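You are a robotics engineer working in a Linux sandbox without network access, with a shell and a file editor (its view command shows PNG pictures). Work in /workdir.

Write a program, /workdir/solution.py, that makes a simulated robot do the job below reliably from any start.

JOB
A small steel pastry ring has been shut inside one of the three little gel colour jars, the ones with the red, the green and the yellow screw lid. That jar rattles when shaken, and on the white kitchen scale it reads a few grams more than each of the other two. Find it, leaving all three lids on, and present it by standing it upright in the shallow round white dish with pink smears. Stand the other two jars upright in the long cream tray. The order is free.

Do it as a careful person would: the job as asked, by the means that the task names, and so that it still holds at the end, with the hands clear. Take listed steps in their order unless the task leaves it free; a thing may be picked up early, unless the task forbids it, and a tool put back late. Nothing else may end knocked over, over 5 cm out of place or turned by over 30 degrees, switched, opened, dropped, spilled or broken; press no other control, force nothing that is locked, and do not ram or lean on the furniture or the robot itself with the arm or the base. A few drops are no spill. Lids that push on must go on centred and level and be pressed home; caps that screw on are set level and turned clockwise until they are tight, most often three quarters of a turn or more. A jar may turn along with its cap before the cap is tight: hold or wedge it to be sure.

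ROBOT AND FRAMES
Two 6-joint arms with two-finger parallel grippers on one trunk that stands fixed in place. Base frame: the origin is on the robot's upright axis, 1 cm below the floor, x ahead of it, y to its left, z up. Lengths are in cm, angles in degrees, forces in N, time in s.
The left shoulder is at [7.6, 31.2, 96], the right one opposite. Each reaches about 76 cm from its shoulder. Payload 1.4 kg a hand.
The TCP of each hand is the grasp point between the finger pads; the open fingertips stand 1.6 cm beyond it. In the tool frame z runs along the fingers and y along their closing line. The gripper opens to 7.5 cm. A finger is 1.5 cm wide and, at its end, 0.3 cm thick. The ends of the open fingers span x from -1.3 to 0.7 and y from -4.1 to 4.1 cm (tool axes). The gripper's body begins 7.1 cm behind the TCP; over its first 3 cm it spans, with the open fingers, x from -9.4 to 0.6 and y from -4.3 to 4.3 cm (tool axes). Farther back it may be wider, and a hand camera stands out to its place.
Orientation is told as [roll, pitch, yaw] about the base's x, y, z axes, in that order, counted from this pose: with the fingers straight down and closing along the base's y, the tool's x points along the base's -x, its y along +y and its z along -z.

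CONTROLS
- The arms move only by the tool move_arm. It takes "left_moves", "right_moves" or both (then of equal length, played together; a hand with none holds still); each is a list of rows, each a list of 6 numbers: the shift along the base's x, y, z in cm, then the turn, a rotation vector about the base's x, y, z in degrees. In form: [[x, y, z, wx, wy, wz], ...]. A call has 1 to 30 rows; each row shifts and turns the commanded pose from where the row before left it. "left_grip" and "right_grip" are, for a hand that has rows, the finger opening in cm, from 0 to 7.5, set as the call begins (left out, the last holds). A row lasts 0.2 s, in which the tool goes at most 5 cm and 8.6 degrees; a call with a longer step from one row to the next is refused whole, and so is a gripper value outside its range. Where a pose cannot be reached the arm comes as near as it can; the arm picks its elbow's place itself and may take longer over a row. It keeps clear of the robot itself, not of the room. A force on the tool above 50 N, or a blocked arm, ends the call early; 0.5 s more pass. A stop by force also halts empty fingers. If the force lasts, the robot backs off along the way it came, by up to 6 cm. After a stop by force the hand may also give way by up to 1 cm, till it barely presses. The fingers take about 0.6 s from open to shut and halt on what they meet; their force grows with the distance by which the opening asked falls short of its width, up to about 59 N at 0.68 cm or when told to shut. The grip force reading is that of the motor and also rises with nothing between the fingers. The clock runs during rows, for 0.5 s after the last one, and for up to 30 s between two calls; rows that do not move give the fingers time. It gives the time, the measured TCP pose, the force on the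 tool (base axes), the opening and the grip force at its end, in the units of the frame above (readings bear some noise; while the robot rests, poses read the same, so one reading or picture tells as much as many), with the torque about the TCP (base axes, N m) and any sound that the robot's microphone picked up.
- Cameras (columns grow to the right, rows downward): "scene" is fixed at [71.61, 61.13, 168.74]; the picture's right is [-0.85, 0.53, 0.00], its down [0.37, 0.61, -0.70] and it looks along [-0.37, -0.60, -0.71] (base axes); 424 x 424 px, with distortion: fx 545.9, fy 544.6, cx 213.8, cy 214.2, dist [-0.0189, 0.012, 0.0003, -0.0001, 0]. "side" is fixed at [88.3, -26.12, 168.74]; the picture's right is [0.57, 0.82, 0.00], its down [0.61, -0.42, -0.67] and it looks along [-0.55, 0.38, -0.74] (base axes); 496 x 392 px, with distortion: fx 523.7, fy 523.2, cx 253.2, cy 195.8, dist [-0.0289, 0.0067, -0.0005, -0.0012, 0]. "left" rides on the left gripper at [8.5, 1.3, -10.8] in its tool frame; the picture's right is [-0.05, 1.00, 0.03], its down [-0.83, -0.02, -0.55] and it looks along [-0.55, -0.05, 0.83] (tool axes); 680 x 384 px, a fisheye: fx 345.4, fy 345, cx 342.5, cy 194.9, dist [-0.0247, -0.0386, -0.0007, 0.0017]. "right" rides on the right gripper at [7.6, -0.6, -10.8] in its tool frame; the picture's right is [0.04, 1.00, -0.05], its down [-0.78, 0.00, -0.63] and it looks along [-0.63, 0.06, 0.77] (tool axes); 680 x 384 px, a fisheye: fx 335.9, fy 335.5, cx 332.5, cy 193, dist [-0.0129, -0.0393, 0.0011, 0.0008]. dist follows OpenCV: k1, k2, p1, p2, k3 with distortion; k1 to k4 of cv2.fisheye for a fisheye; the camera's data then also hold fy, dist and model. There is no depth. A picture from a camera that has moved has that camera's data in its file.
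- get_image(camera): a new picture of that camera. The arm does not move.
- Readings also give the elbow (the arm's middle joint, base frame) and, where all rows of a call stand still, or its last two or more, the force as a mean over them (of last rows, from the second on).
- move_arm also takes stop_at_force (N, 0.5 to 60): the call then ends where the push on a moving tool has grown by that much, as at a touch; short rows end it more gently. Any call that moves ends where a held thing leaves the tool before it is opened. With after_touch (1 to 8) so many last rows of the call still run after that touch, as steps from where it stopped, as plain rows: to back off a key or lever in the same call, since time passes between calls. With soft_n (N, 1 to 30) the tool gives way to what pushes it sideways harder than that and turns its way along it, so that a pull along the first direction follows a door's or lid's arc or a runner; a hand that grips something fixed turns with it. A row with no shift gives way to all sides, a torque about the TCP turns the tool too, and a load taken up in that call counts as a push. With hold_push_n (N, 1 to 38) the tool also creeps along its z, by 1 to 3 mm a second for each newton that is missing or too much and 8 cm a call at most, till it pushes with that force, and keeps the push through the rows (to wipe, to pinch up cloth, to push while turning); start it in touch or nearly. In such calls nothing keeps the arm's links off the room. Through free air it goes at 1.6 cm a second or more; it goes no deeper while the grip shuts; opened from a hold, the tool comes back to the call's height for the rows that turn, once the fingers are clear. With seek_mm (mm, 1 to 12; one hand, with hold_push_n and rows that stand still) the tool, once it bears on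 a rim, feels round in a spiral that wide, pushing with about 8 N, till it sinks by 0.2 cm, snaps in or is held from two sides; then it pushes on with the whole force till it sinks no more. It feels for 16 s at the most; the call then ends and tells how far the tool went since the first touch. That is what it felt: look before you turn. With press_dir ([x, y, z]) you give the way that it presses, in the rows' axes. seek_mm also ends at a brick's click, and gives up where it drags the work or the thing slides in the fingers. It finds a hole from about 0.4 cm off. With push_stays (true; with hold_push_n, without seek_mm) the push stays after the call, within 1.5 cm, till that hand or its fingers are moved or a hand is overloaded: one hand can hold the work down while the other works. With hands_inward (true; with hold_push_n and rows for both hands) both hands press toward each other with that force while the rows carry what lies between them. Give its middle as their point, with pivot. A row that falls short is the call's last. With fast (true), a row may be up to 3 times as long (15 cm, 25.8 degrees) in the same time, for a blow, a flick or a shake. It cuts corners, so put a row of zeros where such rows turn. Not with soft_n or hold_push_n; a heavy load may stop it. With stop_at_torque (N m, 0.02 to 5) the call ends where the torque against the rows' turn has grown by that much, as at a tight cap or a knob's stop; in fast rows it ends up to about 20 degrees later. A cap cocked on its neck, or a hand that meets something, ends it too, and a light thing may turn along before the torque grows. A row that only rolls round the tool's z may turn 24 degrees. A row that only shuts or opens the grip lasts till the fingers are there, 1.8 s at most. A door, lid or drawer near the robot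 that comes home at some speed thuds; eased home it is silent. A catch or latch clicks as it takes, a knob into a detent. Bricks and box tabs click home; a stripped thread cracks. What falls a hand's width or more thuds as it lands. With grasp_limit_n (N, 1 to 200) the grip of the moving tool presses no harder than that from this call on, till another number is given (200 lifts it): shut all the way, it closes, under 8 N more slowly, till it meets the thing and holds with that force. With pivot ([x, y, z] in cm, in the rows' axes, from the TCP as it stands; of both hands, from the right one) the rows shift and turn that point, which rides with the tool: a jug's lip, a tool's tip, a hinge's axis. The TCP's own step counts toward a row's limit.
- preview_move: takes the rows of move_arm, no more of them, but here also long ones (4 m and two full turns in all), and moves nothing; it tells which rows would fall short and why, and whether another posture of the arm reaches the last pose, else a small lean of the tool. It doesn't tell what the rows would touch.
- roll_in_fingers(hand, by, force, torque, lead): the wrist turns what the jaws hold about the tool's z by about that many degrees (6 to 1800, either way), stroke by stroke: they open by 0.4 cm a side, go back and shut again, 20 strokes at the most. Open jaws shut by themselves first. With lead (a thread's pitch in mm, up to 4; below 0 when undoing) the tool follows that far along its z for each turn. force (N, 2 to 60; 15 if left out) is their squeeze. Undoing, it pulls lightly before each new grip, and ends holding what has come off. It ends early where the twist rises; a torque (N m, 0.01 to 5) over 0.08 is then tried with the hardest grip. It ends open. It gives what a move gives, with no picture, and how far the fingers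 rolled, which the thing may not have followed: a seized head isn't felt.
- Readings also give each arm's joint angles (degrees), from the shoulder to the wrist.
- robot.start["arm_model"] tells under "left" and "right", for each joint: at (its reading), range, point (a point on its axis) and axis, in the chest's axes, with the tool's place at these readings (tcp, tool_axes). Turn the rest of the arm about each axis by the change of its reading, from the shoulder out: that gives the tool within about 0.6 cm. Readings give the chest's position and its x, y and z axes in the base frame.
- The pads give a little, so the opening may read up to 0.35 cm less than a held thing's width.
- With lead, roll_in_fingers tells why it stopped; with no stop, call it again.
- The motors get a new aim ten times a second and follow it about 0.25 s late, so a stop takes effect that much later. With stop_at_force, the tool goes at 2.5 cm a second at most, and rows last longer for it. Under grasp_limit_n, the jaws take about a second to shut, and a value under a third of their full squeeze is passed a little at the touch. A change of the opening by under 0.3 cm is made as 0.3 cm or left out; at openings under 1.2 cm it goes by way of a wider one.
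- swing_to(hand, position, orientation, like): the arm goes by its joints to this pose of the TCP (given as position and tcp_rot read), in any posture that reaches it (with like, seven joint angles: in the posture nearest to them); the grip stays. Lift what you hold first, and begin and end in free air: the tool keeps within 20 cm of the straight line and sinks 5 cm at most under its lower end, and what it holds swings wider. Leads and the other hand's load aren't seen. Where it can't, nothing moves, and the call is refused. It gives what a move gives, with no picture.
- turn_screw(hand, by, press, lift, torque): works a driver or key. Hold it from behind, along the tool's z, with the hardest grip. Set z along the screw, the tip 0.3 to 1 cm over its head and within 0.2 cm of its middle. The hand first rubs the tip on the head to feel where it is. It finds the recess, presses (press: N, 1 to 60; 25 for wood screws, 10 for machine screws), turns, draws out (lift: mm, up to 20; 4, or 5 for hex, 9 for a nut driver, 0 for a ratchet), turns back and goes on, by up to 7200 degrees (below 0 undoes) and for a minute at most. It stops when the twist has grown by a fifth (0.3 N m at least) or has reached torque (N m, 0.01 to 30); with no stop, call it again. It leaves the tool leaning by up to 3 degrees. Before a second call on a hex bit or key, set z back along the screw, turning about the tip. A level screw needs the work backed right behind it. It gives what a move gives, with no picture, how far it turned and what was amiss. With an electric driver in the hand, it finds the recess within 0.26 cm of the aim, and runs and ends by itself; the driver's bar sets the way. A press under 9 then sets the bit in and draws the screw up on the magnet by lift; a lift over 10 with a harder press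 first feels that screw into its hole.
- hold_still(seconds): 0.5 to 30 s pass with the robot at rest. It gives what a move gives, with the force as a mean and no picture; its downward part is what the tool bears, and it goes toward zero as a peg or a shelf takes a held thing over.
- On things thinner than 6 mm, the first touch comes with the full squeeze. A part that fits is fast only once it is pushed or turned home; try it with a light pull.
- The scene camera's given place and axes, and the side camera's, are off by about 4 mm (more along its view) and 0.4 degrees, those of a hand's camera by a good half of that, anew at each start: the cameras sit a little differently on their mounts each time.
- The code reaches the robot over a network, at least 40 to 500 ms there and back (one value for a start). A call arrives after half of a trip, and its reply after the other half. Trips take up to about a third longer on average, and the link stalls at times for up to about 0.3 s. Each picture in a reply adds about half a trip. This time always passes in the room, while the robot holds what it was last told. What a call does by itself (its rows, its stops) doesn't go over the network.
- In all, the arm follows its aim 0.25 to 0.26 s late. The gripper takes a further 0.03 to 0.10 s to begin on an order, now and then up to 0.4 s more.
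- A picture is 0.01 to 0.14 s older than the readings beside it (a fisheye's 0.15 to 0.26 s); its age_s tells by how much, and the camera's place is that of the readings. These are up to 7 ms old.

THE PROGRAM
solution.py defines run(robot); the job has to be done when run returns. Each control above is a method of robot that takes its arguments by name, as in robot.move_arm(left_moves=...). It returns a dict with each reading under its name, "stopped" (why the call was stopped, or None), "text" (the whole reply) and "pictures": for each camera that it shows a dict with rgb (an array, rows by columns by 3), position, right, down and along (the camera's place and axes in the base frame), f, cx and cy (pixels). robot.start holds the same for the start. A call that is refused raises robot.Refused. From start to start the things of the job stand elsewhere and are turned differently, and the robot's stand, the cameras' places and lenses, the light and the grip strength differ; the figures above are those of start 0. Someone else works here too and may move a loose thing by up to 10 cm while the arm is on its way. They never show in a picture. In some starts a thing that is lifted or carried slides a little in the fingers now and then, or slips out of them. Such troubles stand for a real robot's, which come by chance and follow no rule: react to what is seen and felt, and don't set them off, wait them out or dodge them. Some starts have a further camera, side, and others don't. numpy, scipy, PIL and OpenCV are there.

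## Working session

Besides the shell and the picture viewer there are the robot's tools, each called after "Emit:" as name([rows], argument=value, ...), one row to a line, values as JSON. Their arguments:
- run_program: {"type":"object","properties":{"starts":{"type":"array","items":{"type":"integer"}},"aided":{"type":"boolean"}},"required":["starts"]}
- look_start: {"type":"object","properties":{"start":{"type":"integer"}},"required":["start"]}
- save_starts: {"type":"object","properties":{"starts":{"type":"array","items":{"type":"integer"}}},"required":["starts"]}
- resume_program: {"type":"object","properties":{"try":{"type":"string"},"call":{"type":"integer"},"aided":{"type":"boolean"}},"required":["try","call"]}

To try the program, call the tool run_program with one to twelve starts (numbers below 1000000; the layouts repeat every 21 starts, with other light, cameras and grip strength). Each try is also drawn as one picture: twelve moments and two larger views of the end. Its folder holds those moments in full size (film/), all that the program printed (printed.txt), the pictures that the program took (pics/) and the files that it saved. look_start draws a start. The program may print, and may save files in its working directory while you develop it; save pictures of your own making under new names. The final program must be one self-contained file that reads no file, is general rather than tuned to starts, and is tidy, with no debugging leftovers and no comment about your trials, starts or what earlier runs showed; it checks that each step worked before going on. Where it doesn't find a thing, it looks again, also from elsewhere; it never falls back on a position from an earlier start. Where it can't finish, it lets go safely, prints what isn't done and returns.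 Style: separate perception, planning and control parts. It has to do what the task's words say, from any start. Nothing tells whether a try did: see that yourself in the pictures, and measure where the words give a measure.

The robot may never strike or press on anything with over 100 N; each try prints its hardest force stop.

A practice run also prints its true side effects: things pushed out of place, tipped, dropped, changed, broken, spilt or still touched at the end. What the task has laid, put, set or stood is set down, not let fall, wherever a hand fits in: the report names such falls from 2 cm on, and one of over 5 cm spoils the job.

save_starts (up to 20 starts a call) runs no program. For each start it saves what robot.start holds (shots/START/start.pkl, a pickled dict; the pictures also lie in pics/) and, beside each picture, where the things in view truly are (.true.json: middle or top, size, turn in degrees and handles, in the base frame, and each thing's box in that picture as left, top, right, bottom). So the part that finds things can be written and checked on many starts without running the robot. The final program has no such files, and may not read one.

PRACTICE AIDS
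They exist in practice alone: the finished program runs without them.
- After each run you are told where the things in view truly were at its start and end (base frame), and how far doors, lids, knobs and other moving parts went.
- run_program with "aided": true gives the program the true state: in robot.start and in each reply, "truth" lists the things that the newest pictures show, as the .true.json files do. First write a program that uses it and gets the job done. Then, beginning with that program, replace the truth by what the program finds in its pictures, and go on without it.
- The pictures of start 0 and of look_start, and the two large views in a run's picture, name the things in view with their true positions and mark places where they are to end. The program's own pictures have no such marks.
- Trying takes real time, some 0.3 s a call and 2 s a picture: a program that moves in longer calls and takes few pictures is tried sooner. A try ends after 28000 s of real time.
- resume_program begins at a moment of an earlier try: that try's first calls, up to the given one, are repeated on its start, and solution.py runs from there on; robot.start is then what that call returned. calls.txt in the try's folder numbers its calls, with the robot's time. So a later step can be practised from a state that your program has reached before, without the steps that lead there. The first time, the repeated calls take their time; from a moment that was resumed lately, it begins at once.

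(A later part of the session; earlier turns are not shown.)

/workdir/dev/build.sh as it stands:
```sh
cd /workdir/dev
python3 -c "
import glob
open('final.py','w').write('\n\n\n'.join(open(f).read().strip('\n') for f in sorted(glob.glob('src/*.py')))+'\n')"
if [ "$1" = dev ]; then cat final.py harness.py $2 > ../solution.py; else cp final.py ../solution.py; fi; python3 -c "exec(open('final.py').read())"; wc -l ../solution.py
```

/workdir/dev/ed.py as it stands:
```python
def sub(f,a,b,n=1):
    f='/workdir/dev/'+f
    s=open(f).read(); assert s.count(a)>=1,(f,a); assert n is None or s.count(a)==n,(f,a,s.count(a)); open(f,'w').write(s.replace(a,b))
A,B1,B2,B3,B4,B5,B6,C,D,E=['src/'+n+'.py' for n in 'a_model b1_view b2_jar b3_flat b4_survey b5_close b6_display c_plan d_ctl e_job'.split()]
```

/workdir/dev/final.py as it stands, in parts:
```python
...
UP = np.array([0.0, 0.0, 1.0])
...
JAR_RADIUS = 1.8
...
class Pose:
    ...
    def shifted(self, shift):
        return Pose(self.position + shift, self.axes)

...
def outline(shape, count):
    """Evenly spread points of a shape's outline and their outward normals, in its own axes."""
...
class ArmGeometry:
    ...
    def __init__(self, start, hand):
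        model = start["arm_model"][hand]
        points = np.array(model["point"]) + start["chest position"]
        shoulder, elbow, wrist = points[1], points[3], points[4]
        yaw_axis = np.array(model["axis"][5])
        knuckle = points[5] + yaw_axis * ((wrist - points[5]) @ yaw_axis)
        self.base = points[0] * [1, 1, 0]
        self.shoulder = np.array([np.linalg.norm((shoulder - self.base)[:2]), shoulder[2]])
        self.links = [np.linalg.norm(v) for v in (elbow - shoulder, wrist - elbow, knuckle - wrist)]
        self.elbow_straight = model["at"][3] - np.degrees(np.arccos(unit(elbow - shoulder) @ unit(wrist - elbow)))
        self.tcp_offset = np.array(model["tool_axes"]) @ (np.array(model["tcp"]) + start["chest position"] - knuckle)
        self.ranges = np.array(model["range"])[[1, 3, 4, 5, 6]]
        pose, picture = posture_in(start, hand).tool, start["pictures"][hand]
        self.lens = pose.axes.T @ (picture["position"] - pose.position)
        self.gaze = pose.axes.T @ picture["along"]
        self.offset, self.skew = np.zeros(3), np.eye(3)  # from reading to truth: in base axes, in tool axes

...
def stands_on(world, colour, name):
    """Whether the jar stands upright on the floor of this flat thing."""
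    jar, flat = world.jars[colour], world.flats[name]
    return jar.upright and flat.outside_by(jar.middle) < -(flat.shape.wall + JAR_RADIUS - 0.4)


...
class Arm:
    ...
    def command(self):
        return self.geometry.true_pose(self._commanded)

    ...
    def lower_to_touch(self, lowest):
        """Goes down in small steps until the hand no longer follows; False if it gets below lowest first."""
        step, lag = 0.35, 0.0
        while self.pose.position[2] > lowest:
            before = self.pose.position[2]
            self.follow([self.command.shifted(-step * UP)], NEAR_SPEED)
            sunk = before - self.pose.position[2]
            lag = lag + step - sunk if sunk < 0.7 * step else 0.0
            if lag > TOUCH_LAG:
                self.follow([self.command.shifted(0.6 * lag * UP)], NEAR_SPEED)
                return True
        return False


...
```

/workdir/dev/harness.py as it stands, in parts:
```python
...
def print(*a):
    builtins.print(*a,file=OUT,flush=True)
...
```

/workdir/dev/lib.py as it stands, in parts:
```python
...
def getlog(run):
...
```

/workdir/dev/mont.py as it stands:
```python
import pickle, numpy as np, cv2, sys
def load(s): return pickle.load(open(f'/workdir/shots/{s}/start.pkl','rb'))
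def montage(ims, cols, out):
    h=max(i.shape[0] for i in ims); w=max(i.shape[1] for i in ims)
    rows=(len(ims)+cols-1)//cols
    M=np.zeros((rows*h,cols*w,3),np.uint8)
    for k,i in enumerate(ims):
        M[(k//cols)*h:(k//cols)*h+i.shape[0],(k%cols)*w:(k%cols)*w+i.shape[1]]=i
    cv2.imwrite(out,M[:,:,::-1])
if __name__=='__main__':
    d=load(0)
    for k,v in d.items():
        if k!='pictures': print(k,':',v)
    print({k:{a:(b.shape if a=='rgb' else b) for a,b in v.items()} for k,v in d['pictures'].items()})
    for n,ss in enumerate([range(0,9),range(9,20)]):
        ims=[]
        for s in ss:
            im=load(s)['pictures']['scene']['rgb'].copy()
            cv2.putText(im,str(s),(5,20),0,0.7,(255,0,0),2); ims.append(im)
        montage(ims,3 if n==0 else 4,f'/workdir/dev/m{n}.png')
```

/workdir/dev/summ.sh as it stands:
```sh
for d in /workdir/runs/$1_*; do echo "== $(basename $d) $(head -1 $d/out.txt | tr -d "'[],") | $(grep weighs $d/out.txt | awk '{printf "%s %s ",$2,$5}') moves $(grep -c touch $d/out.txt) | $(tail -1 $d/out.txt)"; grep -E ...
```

```bash
cd /workdir/dev && python3 - <<'EOF'
exec(open('/workdir/dev/lib.py').read())
L=getlog('027_start78')
for k,(tag,r,last,T) in enumerate(L):
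    if 281<last['t']<301 and not r['pictures']:
        print(k,tag[-10:],last['right_position'],last['right_tcp_rot'],last['right_opening'],'|',T['green']['centre'],T['green']['tilt'],T['dish']['centre'])
EOF
grep -h touch ../runs/027_start78/out.txt | cut -c1-90; grep -h touch ../runs/02[157]*/out.txt ../runs/018*/out.txt | awk '{print $(NF-1)}' | sort -n | uniq -c | tr '\n' ';'
```

```text
250 iver/carry [63.17, -11.66, 97.3] [-1.7, -43.2, 16.0] 2.86 | [62.9, -12.2, 95.6] 2 [61.7, -7.7, 91.6]
251 iver/carry [61.48, -7.58, 98.0] [-1.9, -43.5, 20.9] 2.86 | [61.3, -8.2, 96.3] 2 [61.7, -7.7, 91.6]
256 r/set_down [61.33, -7.31, 95.13] [-1.8, -44.4, 21.1] 2.86 | [61.2, -8.0, 93.4] 1 [62.1, -7.5, 91.6]
257 r/set_down [61.44, -7.31, 95.14] [-1.8, -45.1, 21.1] 2.86 | [61.3, -7.9, 93.4] 0 [62.1, -7.5, 91.6]
258 r/set_down [61.48, -7.21, 95.1] [-1.8, -45.6, 21.1] 2.86 | [61.3, -7.8, 93.4] 1 [62.1, -7.4, 91.6]
259 r/set_down [61.71, -7.1, 95.14] [-1.7, -46.3, 21.0] 2.86 | [61.6, -7.7, 93.4] 1 [62.4, -7.3, 91.6]
260 r/set_down [61.96, -6.99, 95.13] [-1.7, -47.2, 21.0] 2.86 | [61.9, -7.6, 93.4] 2 [62.7, -7.2, 91.6]
261 r/set_down [61.95, -6.99, 95.09] [-1.6, -47.6, 21.0] 2.86 | [61.9, -7.6, 93.4] 3 [62.7, -7.2, 91.6]
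262 r/set_down [61.65, -7.15, 95.11] [-1.7, -46.6, 21.0] 2.86 | [61.5, -7.8, 93.4] 2 [62.6, -7.2, 91.6]
266 ar/deliver [61.6, -7.17, 95.07] [-1.7, -46.5, 21.0] 5.05 | [61.8, -8.7, 93.4] 0 [62.6, -7.2, 91.6]
267 r/withdraw [56.91, -9.19, 102.43] [-1.8, -46.4, 21.1] 5.05 | [61.8, -8.7, 93.4] 0 [62.6, -7.2, 91.6]
   touch True 0.2 red [67.6, -23.7] scale [ 0.9 -0. ] foot 1.7 tilt 3 2.86
   touch True -0.1 red [56.7, 10.0] tray [-8.2 -1.4] foot 0.4 tilt 2 2.88
   touch True 0.2 green [53.1, 1.6] dish [ 2.9 -8.3] foot 0.0 tilt 2 2.86
   touch True 0.1 green [64.1, -24.6] scale [-2.7 -0. ] foot 1.7 tilt 3 2.78
   touch True 0.1 green [61.5, -7.8] dish [0.8 1. ] foot 0.4 tilt 2 2.86
   touch True 0.4 yellow [52.9, -8.8] dish [8.2 5.4] foot 0.0 tilt 2 2.92
   touch True 0.1 yellow [66.3, -22.4] scale [0.  1.6] foot 1.9 tilt 1 2.89
   touch True -0.0 yellow [64.4, -24.6] scale [-2.4 -0.1] foot 1.7 tilt 3 2.89
   touch True 0.3 yellow [53.1, 1.7] dish [12.3 -4.3] foot -0.1 tilt 3 2.88
   touch True 0.1 yellow [57.2, 24.8] tray [ 6.9 -3.6] foot 0.3 tilt 3 2.96
   touch True 0.1 yellow [54.3, 21.6] tray [4.2 0.1] foot 0.3 tilt 3 2.95
     26 0;     82 1;     57 2;     44 3;     10 4;      1 6;      1 7;      1 9;      1 11;      1 90;      1 94;
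```

```bash
cd /workdir/dev && cat > ty.py <<'EOF'
import pickle,glob,sys,numpy as np
R=[]
for d in sorted(sum((glob.glob(f'/workdir/runs/{p}_*') for p in sys.argv[1:]),[])):
    L=pickle.load(open(d+'/log.pkl','rb'));H=[]
    for tag,r in L:
        js=[]
        for t in r.get('truth',[]):
            if t['name']=='gel color jar' and t['centre'] not in js: js.append(t['centre'])
        if 't' not in r or len(js)!=3: continue
        H.append((r,np.array(js)))
        if len(H)<3: continue
        for h in ('left','right'):
            (r0,j0),(r1,j1),(r2,j2)=H[-3:]
            if 2.5<r1[h+'_opening']<3.2 and r2[h+'_opening']>4.5:
                k=np.linalg.norm(j1-r1[h+'_position'],axis=1).argmin()
                R.append((np.linalg.norm((j2-j1)[k,:2]),(j1-j2)[k,2],r1[h+'_position'][2]-r0[h+'_position'][2]))
R=np.array(R);print(len(R))
for n,c in zip(('shift at release','drop at release','hand rise at backoff'),R.T): print(n,np.percentile(c,[5,50,75,90,95,100]).round(2))
print((R[:,0]>0.4).sum())
EOF
python3 ty.py 018 025 027
```

```text
209
shift at release [0.   0.1  0.1  0.22 0.41 4.2 ]
drop at release [0.   0.1  0.1  0.1  0.26 3.7 ]
hand rise at backoff [-0.03  0.03  0.04  0.07  0.14  0.78]
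11
```

```bash
cd /workdir/dev && cat > e12.py <<'EOF'
exec(open('ed.py').read())
sub(D,"self.command.shifted(0.6 * lag * UP)","self.command.shifted(0.9 * lag * UP)")
sub(C,'''"""Whether the jar stands upright on the floor of this flat thing."""''','''"""Whether the jar stands upright on this flat thing, well within its outline."""''')
sub(C,"< -(flat.shape.wall + JAR_RADIUS - 0.4)","< -(JAR_RADIUS + 1.5)")
sub(C,"# from reading to truth: in base axes, in tool axes","# corrections to the readings: in base axes, in tool axes")
EOF
python3 e12.py; sh build.sh dev; awk 'length>120{print FILENAME": "FNR}' src/*.py
```

```text
1746 ../solution.py
```

Emit:
run_program(starts=[70,71,72,73,74,99], aided=true)

```text
start 70: the program ran to its end; ended at 383 s after 382 calls; force stops 0; side effects: none; picture: runs/028_start70/film.png
truly, at the start (base frame, cm): gel color jar middle [59.0, 15.5, 91.2], turned -92.0 degrees; pot tray top [47.7, 14.9, 89.4], turned -89.0 degrees; gel color jar middle [61.6, -7.6, 91.2], turned -106.0 degrees; gel color jar middle [61.2, 3.9, 91.2], turned -76.0 degrees; mixing dish middle [44.3, -3.6, 89.9], turned -2.0 degrees; kitchen scale tare button middle [53.2, -32.0, 91.1], slid to -0.0 (shut 0.0, open 0.2); pot tray middle [47.7, 14.9, 89.8], turned -89.0 degrees; kitchen scale middle [60.1, -24.4, 90.0], turned -75.0 degrees; jar lid middle [59.0, 15.5, 93.1], turned -92.0 degrees; teaspoon middle [60.2, -46.7, 89.9], turned -1.0 degrees; top supply cabinet drawer middle [64.8, -18.7, 76.3], slid to 0.0 (shut 0.0, open 47.5); jar lid middle [61.6, -7.6, 93.1], turned -106.0 degrees; jar lid middle [61.2, 3.9, 93.1], turned -76.0 degrees; right island cupboard door middle [43.0, 23.9, 49.7], turned to 0.0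 degrees (shut 0.0, open 108.0); second supply cabinet drawer middle [64.8, -18.7, 62.1], slid to 0.0 (shut 0.0, open 47.5)
truly, at the end (base frame, cm): gel color jar middle [47.7, 18.6, 91.6], turned -94.0 degrees; pot tray top [47.7, 14.9, 89.4], turned -89.0 degrees; gel color jar middle [47.8, 10.4, 91.6], turned -84.0 degrees; gel color jar middle [43.8, -4.0, 91.6], turned -86.0 degrees; mixing dish middle [44.3, -3.6, 89.9], turned -2.0 degrees; jar lid middle [47.7, 18.6, 93.6], turned -92.0 degrees; kitchen scale tare button middle [53.2, -32.0, 91.1], slid to -0.0 (shut 0.0, open 0.2); pot tray middle [47.7, 14.9, 89.8], turned -89.0 degrees; jar lid middle [47.8, 10.4, 93.5], turned -84.0 degrees; jar lid middle [43.8, -4.0, 93.5], turned -86.0 degrees; kitchen scale middle [60.1, -24.4, 90.0], turned -75.0 degrees; teaspoon middle [60.2, -46.7, 89.9], turned -1.0 degrees
truly, parts that move: kitchen scale tare button slides from 0 (shut) to 2 (open) mm: -0 at the start, -0 to -0 on the way, -0 at the end; top supply cabinet drawer slides from 0 (shut) to 475 (open) mm: 0 at the start, 0 to 0 on the way, 0 at the end; right island cupboard door turns from 0 (shut) to 108 (open) degrees: 0 at the start, 0 to 0 on the way, 0 at the end; second supply cabinet drawer slides from 0 (shut) to 475 (open) mm: 0 at the start, 0 to 0 on the way, 0 at the end

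start 71: the program ran to its end; ended at 465 s after 459 calls; force stops 0; side effects: none; picture: runs/028_start71/film.png
truly, at the start (base frame, cm): gel color jar middle [50.9, -4.1, 93.1], turned -91.0 degrees; pot tray top [40.1, 7.6, 91.3], turned -94.0 degrees; gel color jar middle [52.1, 7.7, 93.1], turned -98.0 degrees; gel color jar middle [50.2, -12.1, 93.1], turned -78.0 degrees; mixing dish middle [40.2, -11.9, 91.7], turned 68.0 degrees; kitchen scale tare button middle [33.0, -37.7, 92.9], slid to -0.0 (shut 0.0, open 0.2); teaspoon middle [40.2, -52.5, 91.7], turned 1.0 degrees; kitchen scale middle [42.4, -33.9, 91.9], turned -101.0 degrees; pot tray middle [40.1, 7.6, 91.7], turned -94.0 degrees; jar lid middle [52.1, 7.7, 95.0], turned -98.0 degrees; jar lid middle [50.9, -4.1, 95.0], turned -91.0 degrees; jar lid middle [50.2, -12.1, 95.0], turned -78.0 degrees; top supply cabinet drawer middle [54.5, -26.3, 78.1], slid to 0.0 (shut 0.0, open 47.5)
truly, at the end (base frame, cm): gel color jar middle [40.3, 2.8, 93.5], turned -78.0 degrees; pot tray top [40.1, 7.6, 91.3], turned -94.0 degrees; gel color jar middle [40.1, 12.7, 93.5], turned -53.0 degrees; gel color jar middle [39.7, -12.2, 93.5], turned -68.0 degrees; mixing dish middle [40.2, -11.9, 91.7], turned 68.0 degrees; kitchen scale tare button middle [32.9, -37.7, 92.9], slid to -0.0 (shut 0.0, open 0.2); kitchen scale middle [42.4, -33.9, 91.9], turned -101.0 degrees; jar lid middle [39.7, -12.2, 95.4], turned -68.0 degrees; jar lid middle [40.1, 12.7, 95.4], turned -53.0 degrees; teaspoon middle [40.2, -52.5, 91.7], turned 1.0 degrees; pot tray middle [40.1, 7.6, 91.7], turned -94.0 degrees; jar lid middle [40.3, 2.8, 95.4], turned -78.0 degrees; top supply cabinet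 drawer middle [54.5, -26.3, 78.1], slid to 0.0 (shut 0.0, open 47.5)
truly, parts that move: kitchen scale tare button slides from 0 (shut) to 2 (open) mm: -0 at the start, -0 to -0 on the way, -0 at the end; top supply cabinet drawer slides from 0 (shut) to 475 (open) mm: 0 at the start, 0 to 0 on the way, 0 at the end; second supply cabinet drawer slides from 0 (shut) to 475 (open) mm: 0 at the start, 0 to 0 on the way, 0 at the end; wooden turntable turns from 0 (shut) to 360 (open) degrees: -0 at the start, -0 to -0 on the way, -0 at the end; right island cupboard door turns from 0 (shut) to 108 (open) degrees: 0 at the start, 0 to 0 on the way, 0 at the end

start 72: the program ran to its end; ended at 521 s after 427 calls; force stops 0; side effects: none; picture: runs/028_start72/film.png
truly, at the start (base frame, cm): gel color jar middle [51.3, -19.8, 91.4], turned -96.0 degrees; pot tray top [40.4, 9.9, 89.6], turned 97.0 degrees; gel color jar middle [53.7, 0.1, 91.4], turned -107.0 degrees; gel color jar middle [54.7, -10.3, 91.4], turned -113.0 degrees; mixing dish middle [41.7, -13.1, 90.1], turned 101.0 degrees; kitchen scale tare button middle [34.5, -37.8, 91.3], slid to -0.0 (shut 0.0, open 0.2); teaspoon middle [42.4, -51.2, 90.1], turned 31.0 degrees; pot tray middle [40.4, 9.9, 90.0], turned 97.0 degrees; kitchen scale middle [43.6, -33.3, 90.2], turned -96.0 degrees; jar lid middle [53.7, 0.1, 93.3], turned -107.0 degrees; jar lid middle [51.3, -19.8, 93.3], turned -96.0 degrees; top supply cabinet drawer middle [55.4, -31.7, 76.5], slid to 0.0 (shut 0.0, open 47.5)
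truly, at the end (base frame, cm): gel color jar middle [40.3, 5.2, 91.8], turned -62.0 degrees; pot tray top [40.4, 9.9, 89.6], turned 97.0 degrees; gel color jar middle [39.2, 15.2, 91.8], turned -144.0 degrees; gel color jar middle [41.0, -13.1, 91.8], turned -109.0 degrees; mixing dish middle [41.7, -12.6, 90.1], turned 102.0 degrees; kitchen scale tare button middle [34.5, -37.8, 91.3], slid to -0.0 (shut 0.0, open 0.2); kitchen scale middle [43.6, -33.3, 90.2], turned -96.0 degrees; jar lid middle [39.2, 15.2, 93.7], turned -144.0 degrees; teaspoon middle [42.4, -51.2, 90.1], turned 31.0 degrees; jar lid middle [41.0, -13.1, 93.7], turned -109.0 degrees; pot tray middle [40.4, 9.9, 90.0], turned 97.0 degrees; jar lid middle [40.3, 5.2, 93.7], turned -62.0 degrees
truly, parts that move: kitchen scale tare button slides from 0 (shut) to 2 (open) mm: -0 at the start, -0 to -0 on the way, -0 at the end; top supply cabinet drawer slides from 0 (shut) to 475 (open) mm: 0 at the start, 0 to 0 on the way, 0 at the end; second supply cabinet drawer slides from 0 (shut) to 475 (open) mm: 0 at the start, 0 to 0 on the way, 0 at the end; right island cupboard door turns from 0 (shut) to 108 (open) degrees: 0 at the start, 0 to 0 on the way, 0 at the end

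start 73: the program ran to its end; ended at 462 s after 311 calls; force stops 0; side effects: none; picture: runs/028_start73/film.png
truly, at the start (base frame, cm): gel color jar middle [58.5, 10.6, 91.1], turned -77.0 degrees; pot tray top [46.8, 15.7, 89.3], turned -86.0 degrees; gel color jar middle [57.0, -13.1, 91.1], turned -86.0 degrees; gel color jar middle [57.5, -0.7, 91.1], turned -96.0 degrees; mixing dish middle [47.2, -4.8, 89.7], turned 51.0 degrees; kitchen scale tare button middle [44.2, -32.0, 90.9], slid to -0.0 (shut 0.0, open 0.2); pot tray middle [46.8, 15.7, 89.7], turned -86.0 degrees; kitchen scale middle [54.1, -29.5, 89.9], turned -109.0 degrees; jar lid middle [57.0, -13.1, 93.0], turned -86.0 degrees; teaspoon middle [56.1, -48.5, 89.7], turned 8.0 degrees; top supply cabinet drawer middle [61.5, -24.8, 76.1], slid to 0.0 (shut 0.0, open 47.5); jar lid middle [58.5, 10.6, 93.0], turned -77.0 degrees; jar lid middle [57.5, -0.7, 93.0], turned -96.0 degrees; second supply cabinet drawer middle [61.5, -24.8, 62.0], slid to 0.0 (shut 0.0, open 47.5); bag of sugar middle [56.4, 33.6, 57.5], turned -99.0 degrees; right island cupboard door middle [42.8, 19.3, 49.6], turned to 0.0 degrees (shut 0.0, open 108.0)
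truly, at the end (base frame, cm): gel color jar middle [46.5, 20.1, 91.5], turned -53.0 degrees; pot tray top [46.8, 15.7, 89.3], turned -86.0 degrees; gel color jar middle [46.7, 11.3, 91.5], turned -60.0 degrees; gel color jar middle [46.6, -5.0, 91.5], turned -96.0 degrees; mixing dish middle [47.4, -4.7, 89.7], turned 51.0 degrees; kitchen scale tare button middle [44.2, -32.0, 90.9], slid to -0.0 (shut 0.0, open 0.2); jar lid middle [46.5, 20.1, 93.4], turned -53.0 degrees; kitchen scale middle [54.1, -29.5, 89.9], turned -109.0 degrees; pot tray middle [46.8, 15.7, 89.7], turned -86.0 degrees; jar lid middle [46.7, 11.3, 93.4], turned -60.0 degrees; teaspoon middle [56.1, -48.5, 89.7], turned 8.0 degrees; jar lid middle [46.6, -5.0, 93.4], turned -96.0 degrees
truly, parts that move: kitchen scale tare button slides from 0 (shut) to 2 (open) mm: -0 at the start, -0 to -0 on the way, -0 at the end; top supply cabinet drawer slides from 0 (shut) to 475 (open) mm: 0 at the start, 0 to 0 on the way, 0 at the end; second supply cabinet drawer slides from 0 (shut) to 475 (open) mm: 0 at the start, 0 to 0 on the way, 0 at the end; right island cupboard door turns from 0 (shut) to 108 (open) degrees: 0 at the start, 0 to 0 on the way, 0 at the end; wooden turntable turns from 0 (shut) to 360 (open) degrees: -0 at the start, -0 to -0 on the way, -0 at the end

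start 74: the program ran to its end; ended at 465 s after 323 calls; force stops 0; side effects: none; picture: runs/028_start74/film.png
truly, at the start (base frame, cm): gel color jar middle [57.7, -7.5, 92.7], turned -109.0 degrees; pot tray top [47.5, 14.6, 90.9], turned 80.0 degrees; gel color jar middle [57.5, 16.9, 92.7], turned -79.0 degrees; gel color jar middle [56.2, 3.7, 92.7], turned -106.0 degrees; mixing dish middle [46.0, -3.4, 91.3], turned -111.0 degrees; kitchen scale tare button middle [42.8, -30.6, 92.5], slid to -0.0 (shut 0.0, open 0.2); kitchen scale middle [50.9, -24.4, 91.5], turned -85.0 degrees; pot tray middle [47.5, 14.6, 91.3], turned 80.0 degrees; teaspoon middle [51.0, -43.8, 91.3], turned 25.0 degrees; jar lid middle [57.5, 16.9, 94.6], turned -79.0 degrees; top supply cabinet drawer middle [60.7, -18.0, 77.7], slid to 0.0 (shut 0.0, open 47.5); jar lid middle [57.7, -7.5, 94.6], turned -109.0 degrees; jar lid middle [56.2, 3.7, 94.6], turned -106.0 degrees; right island cupboard door middle [42.8, 26.5, 51.2], turned to 0.0 degrees (shut 0.0, open 108.0); second supply cabinet drawer middle [60.7, -18.0, 63.5], slid to 0.0 (shut 0.0, open 47.5); wide brush middle [75.2, -14.4, 91.2], turned 112.0 degrees
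truly, at the end (base frame, cm): gel color jar middle [46.2, 9.8, 93.1], turned -86.0 degrees; pot tray top [47.5, 14.6, 90.9], turned 80.0 degrees; gel color jar middle [47.9, 16.9, 93.1], turned -82.0 degrees; gel color jar middle [45.9, -3.4, 93.1], turned -106.0 degrees; mixing dish middle [46.1, -3.3, 91.3], turned -111.0 degrees; kitchen scale tare button middle [42.8, -30.6, 92.5], slid to -0.0 (shut 0.0, open 0.2); jar lid middle [47.9, 16.9, 95.0], turned -82.0 degrees; kitchen scale middle [50.9, -24.4, 91.5], turned -85.0 degrees; teaspoon middle [51.0, -43.8, 91.3], turned 25.0 degrees; pot tray middle [47.5, 14.6, 91.3], turned 80.0 degrees; jar lid middle [46.2, 9.8, 95.0], turned -86.0 degrees; jar lid middle [45.9, -3.4, 95.0], turned -106.0 degrees
truly, parts that move: kitchen scale tare button slides from 0 (shut) to 2 (open) mm: -0 at the start, -0 to -0 on the way, -0 at the end; top supply cabinet drawer slides from 0 (shut) to 475 (open) mm: 0 at the start, 0 to 0 on the way, 0 at the end; right island cupboard door turns from 0 (shut) to 108 (open) degrees: 0 at the start, 0 to 0 on the way, 0 at the end; second supply cabinet drawer slides from 0 (shut) to 475 (open) mm: 0 at the start, 0 to 0 on the way, 0 at the end

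start 99: the program ran to its end; ended at 484 s after 485 calls; force stops 0; side effects: none; picture: runs/028_start99/film.png
truly, at the start (base frame, cm): gel color jar middle [65.9, -5.6, 93.0], turned -99.0 degrees; pot tray top [53.9, 17.9, 91.2], turned 99.0 degrees; gel color jar middle [67.9, 15.2, 93.0], turned -77.0 degrees; gel color jar middle [65.9, 3.7, 93.0], turned -94.0 degrees; mixing dish middle [52.4, -7.2, 91.6], turned 156.0 degrees; pot tray middle [53.9, 17.9, 91.6], turned 99.0 degrees; kitchen scale tare button middle [59.9, -31.5, 92.8], slid to -0.0 (shut 0.0, open 0.2); kitchen scale middle [66.7, -23.9, 91.8], turned -75.0 degrees; teaspoon middle [62.0, -47.3, 91.6], turned 8.0 degrees; jar lid middle [67.9, 15.2, 94.9], turned -77.0 degrees; top supply cabinet drawer middle [71.9, -18.8, 78.0], slid to 0.0 (shut 0.0, open 47.5); jar lid middle [65.9, -5.6, 94.9], turned -99.0 degrees; jar lid middle [65.9, 3.7, 94.9], turned -94.0 degrees; right island cupboard door middle [50.7, 24.1, 51.5], turned to 0.0 degrees (shut 0.0, open 108.0); second supply cabinet drawer middle [71.9, -18.8, 63.8], slid to 0.0 (shut 0.0, open 47.5); left island cupboard door middle [49.8, 52.9, 51.5], turned to 0.0 degrees (shut 0.0, open 108.0)
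truly, at the end (base frame, cm): gel color jar middle [53.6, 13.1, 93.4], turned -90.0 degrees; pot tray top [53.9, 17.9, 91.2], turned 99.0 degrees; gel color jar middle [52.9, 22.2, 93.4], turned -63.0 degrees; gel color jar middle [52.2, -7.2, 93.4], turned -133.0 degrees; mixing dish middle [52.8, -6.9, 91.6], turned 156.0 degrees; jar lid middle [52.9, 22.2, 95.3], turned -63.0 degrees; kitchen scale tare button middle [59.9, -31.5, 92.8], slid to -0.0 (shut 0.0, open 0.2); pot tray middle [53.9, 17.9, 91.6], turned 99.0 degrees; jar lid middle [53.6, 13.1, 95.3], turned -90.0 degrees; jar lid middle [52.2, -7.2, 95.3], turned -133.0 degrees; teaspoon middle [62.0, -47.3, 91.6], turned 8.0 degrees
truly, parts that move: kitchen scale tare button slides from 0 (shut) to 2 (open) mm: -0 at the start, -0 to -0 on the way, -0 at the end; top supply cabinet drawer slides from 0 (shut) to 475 (open) mm: 0 at the start, 0 to 0 on the way, 0 at the end; right island cupboard door turns from 0 (shut) to 108 (open) degrees: 0 at the start, 0 to 0 on the way, 0 at the end; second supply cabinet drawer slides from 0 (shut) to 475 (open) mm: 0 at the start, 0 to 0 on the way, 0 at the end; left island cupboard door turns from 0 (shut) to 108 (open) degrees: 0 at the start, 0 to 0 on the way, 0 at the end
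```

```bash
cd /workdir/dev && sh summ.sh 028 12 | cut -c1-150; python3 ty.py 028
```

```text
== 028_start70 cams scene right left side | yellow 43 green 49 red 43  moves 7 | real time 613 calls 383
  !JAR yellow [47.5, 10.3, 92.1] [47.8, 10.4, 91.6] 0 shift_jar/deliver 104.7 [27.02, 36.21, 110.72] [47.47, 11.74, 95.29]
== 028_start71 cams scene right left side | green 53 red 47 yellow 47  moves 8 | real time 786 calls 460
  !JAR green [39.5, 2.8, 94.3] [40.2, 2.0, 93.5] 0 shift_jar/deliver 106.8 [26.92, 35.79, 111.0] [39.16, 3.62, 96.31]
  !JAR red [39.6, 3.0, 94.1] [40.3, 2.8, 93.5] 0 shift_jar/deliver 262.8 [26.92, 35.79, 111.0] [39.06, 3.83, 96.05]
Setback: the jar slipped out of the fingers.
  !JAR yellow [45.5, -20.7, 96.9] [49.3, -19.7, 92.7] 94 let_go 351.1 [26.92, 35.79, 111.0] [45.54, -20.36, 99.4]
  !JAR yellow [49.3, -19.7, 92.7] [51.0, -19.1, 92.7] 94 g/look_over_counter/withdraw 352.3 [26.92, 35.79, 111.0] [43.73, -20.68, 102.44]
  TURN yellow [ 51.3 -19.4  93. ] None tilt 94 az -74 cost 7.1 5.2 right sw 71 p 42 yz 0.00 -> sw -107 p -44 yz -0.00 UP [ 49.9 -15.9] None
  !JAR yellow [50.6, -15.2, 93.4] [50.9, -15.7, 93.1] 0 raise_jar 408.9 [26.92, 35.79, 111.0] [50.22, -15.88, 96.9]
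  !JAR yellow [39.8, 12.9, 93.9] [40.1, 12.7, 93.5] 0 shift_jar/deliver 459.1 [26.92, 35.79, 110.99] [39.06, 13.62, 96.62]
== 028_start72 cams scene right left side | red 46 green 53 yellow 47  moves 7 | real time 768 calls 428
  !JAR red [40.3, 5.2, 92.5] [40.3, 5.2, 91.8] 0 shift_jar/deliver 122.6 [27.01, 36.08, 110.72] [40.96, 4.29, 94.43]
  !JAR yellow [44.2, -29.6, 96.1] [41.3, -18.9, 91.6] 71 shift_jar/deliver/carry 352.8 [27.01, 36.07, 110.72] [45.18, -25.04, 96.83]
  !TEXT 352.8 shift_jar/deliver/carry ['stopped in row 3 (right hand): the held thing left the tool; the commanded pose is now the measured one']
Setback: the right arm stopped short (stopped in row 3 (right hand): the held thing left the tool; the commanded pose is now the measured one).
  TURN yellow [ 41.4 -18.7  91.6] None tilt 74 az 90 cost 1.6 5.2 right sw -110 p 14 yz -0.00 -> sw -115 p -52 yz -0.00 UP [ 43.8 -33.1] scale
  !MOVED dish [41.7, -12.9, 90.1] [41.7, -12.6, 90.1] raise_jar/pick 389.5 [27.01, 36.07, 110.72] [40.74, -17.59, 96.66]
  !JAR yellow [41.1, -19.0, 91.6] [41.9, -23.1, 91.8] 60 raise_jar/pick 389.5 [27.01, 36.07, 110.72] [40.74, -17.59, 96.66]
  !TEXT 389.5 raise_jar/pick ['stopped in row 5 (right hand): the held thing left the tool; the commanded pose is now the measured one']
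Setback: the right arm stopped short (stopped in row 5 (right hand): the held thing left the tool; the commanded pose is now the measured one).
  TURN yellow [ 42.1 -23.1  91.7] None tilt 63 az -74 cost 0.7 5.2 right sw -82 p -7 yz 0.00 -> sw -14 p 56 yz 0.00 UP [ 50.2 -19.3] None
   #358 aimflat False [ 0.3  0.2 -0.8]
== 028_start73 cams scene right left | yellow 47 green 51 red 47  moves 6 | real time 643 calls 312
  !JAR yellow [46.8, 11.2, 92.1] [46.7, 11.3, 91.5] 0 shift_jar/deliver 146.4 [27.15, 36.14, 110.8] [47.1, 12.3, 95.66]
== 028_start74 cams scene right left | red 43 green 49 yellow 43  moves 7 | real time 672 calls 324
  !JAR red [46.5, 9.6, 93.7] [46.2, 9.8, 93.1] 0 shift_jar/deliver 134.7 [27.14, 36.06, 110.67] [46.27, 10.53, 96.58]
  !JAR green [45.8, -3.4, 93.7] [45.9, -3.4, 93.1] 0 shift_jar/deliver 265.4 [27.14, 36.06, 110.68] [45.91, -2.54, 96.39]
  !JAR yellow [50.9, -24.2, 95.3] [51.1, -24.8, 94.5] 0 shift_jar/deliver 379.3 [27.33, 36.52, 110.07] [51.44, -24.22, 97.87]
== 028_start99 cams scene right left side | red 47 green 53 yellow 46  moves 9 | real time 754 calls 486
  !MOVED dish [52.4, -7.2, 91.6] [52.6, -7.0, 91.6] shift_jar/deliver/set_down 270.9 [27.46, 36.24, 111.38] [53.35, -6.25, 95.75]
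45
shift at release [0.   0.   0.22 0.49 0.71 3.93]
drop at release [0.   0.1  0.3  0.6  0.78 4.2 ]
hand rise at backoff [-0.01  0.05  0.24  0.57  0.62  0.78]
5
```

```bash
cd /workdir/dev && python3 - <<'EOF'
exec(open('ed.py').read())
sub(D,"self.command.shifted(0.9 * lag * UP)","self.command.shifted(0.6 * lag * UP)")
EOF
sh build.sh && cp ../solution.py final_v5.py && rm -rf src_v5 && cp -r src src_v5; grep -n -i -E "truth|open\(|pickle|debug|trial|practice" ../solution.py; awk 'length>120' ../solution.py; python3 - <<'EOF'
import ast,re
s=open('/workdir/solution.py').read();t=ast.parse(s)
names=[n.name for n in ast.walk(t) if isinstance(n,(ast.FunctionDef,ast.ClassDef))]+[x.id for n in t.body if isinstance(n,ast.Assign) for x in ast.walk(n.targets[0]) if isinstance(x,ast.Name)]
print('unused:',[n for n in set(names) if len(re.findall(r'\b'+n+r'\b',s))<2 and not n.startswith('__')])
EOF
```

```text
1660 ../solution.py
unused: []
```

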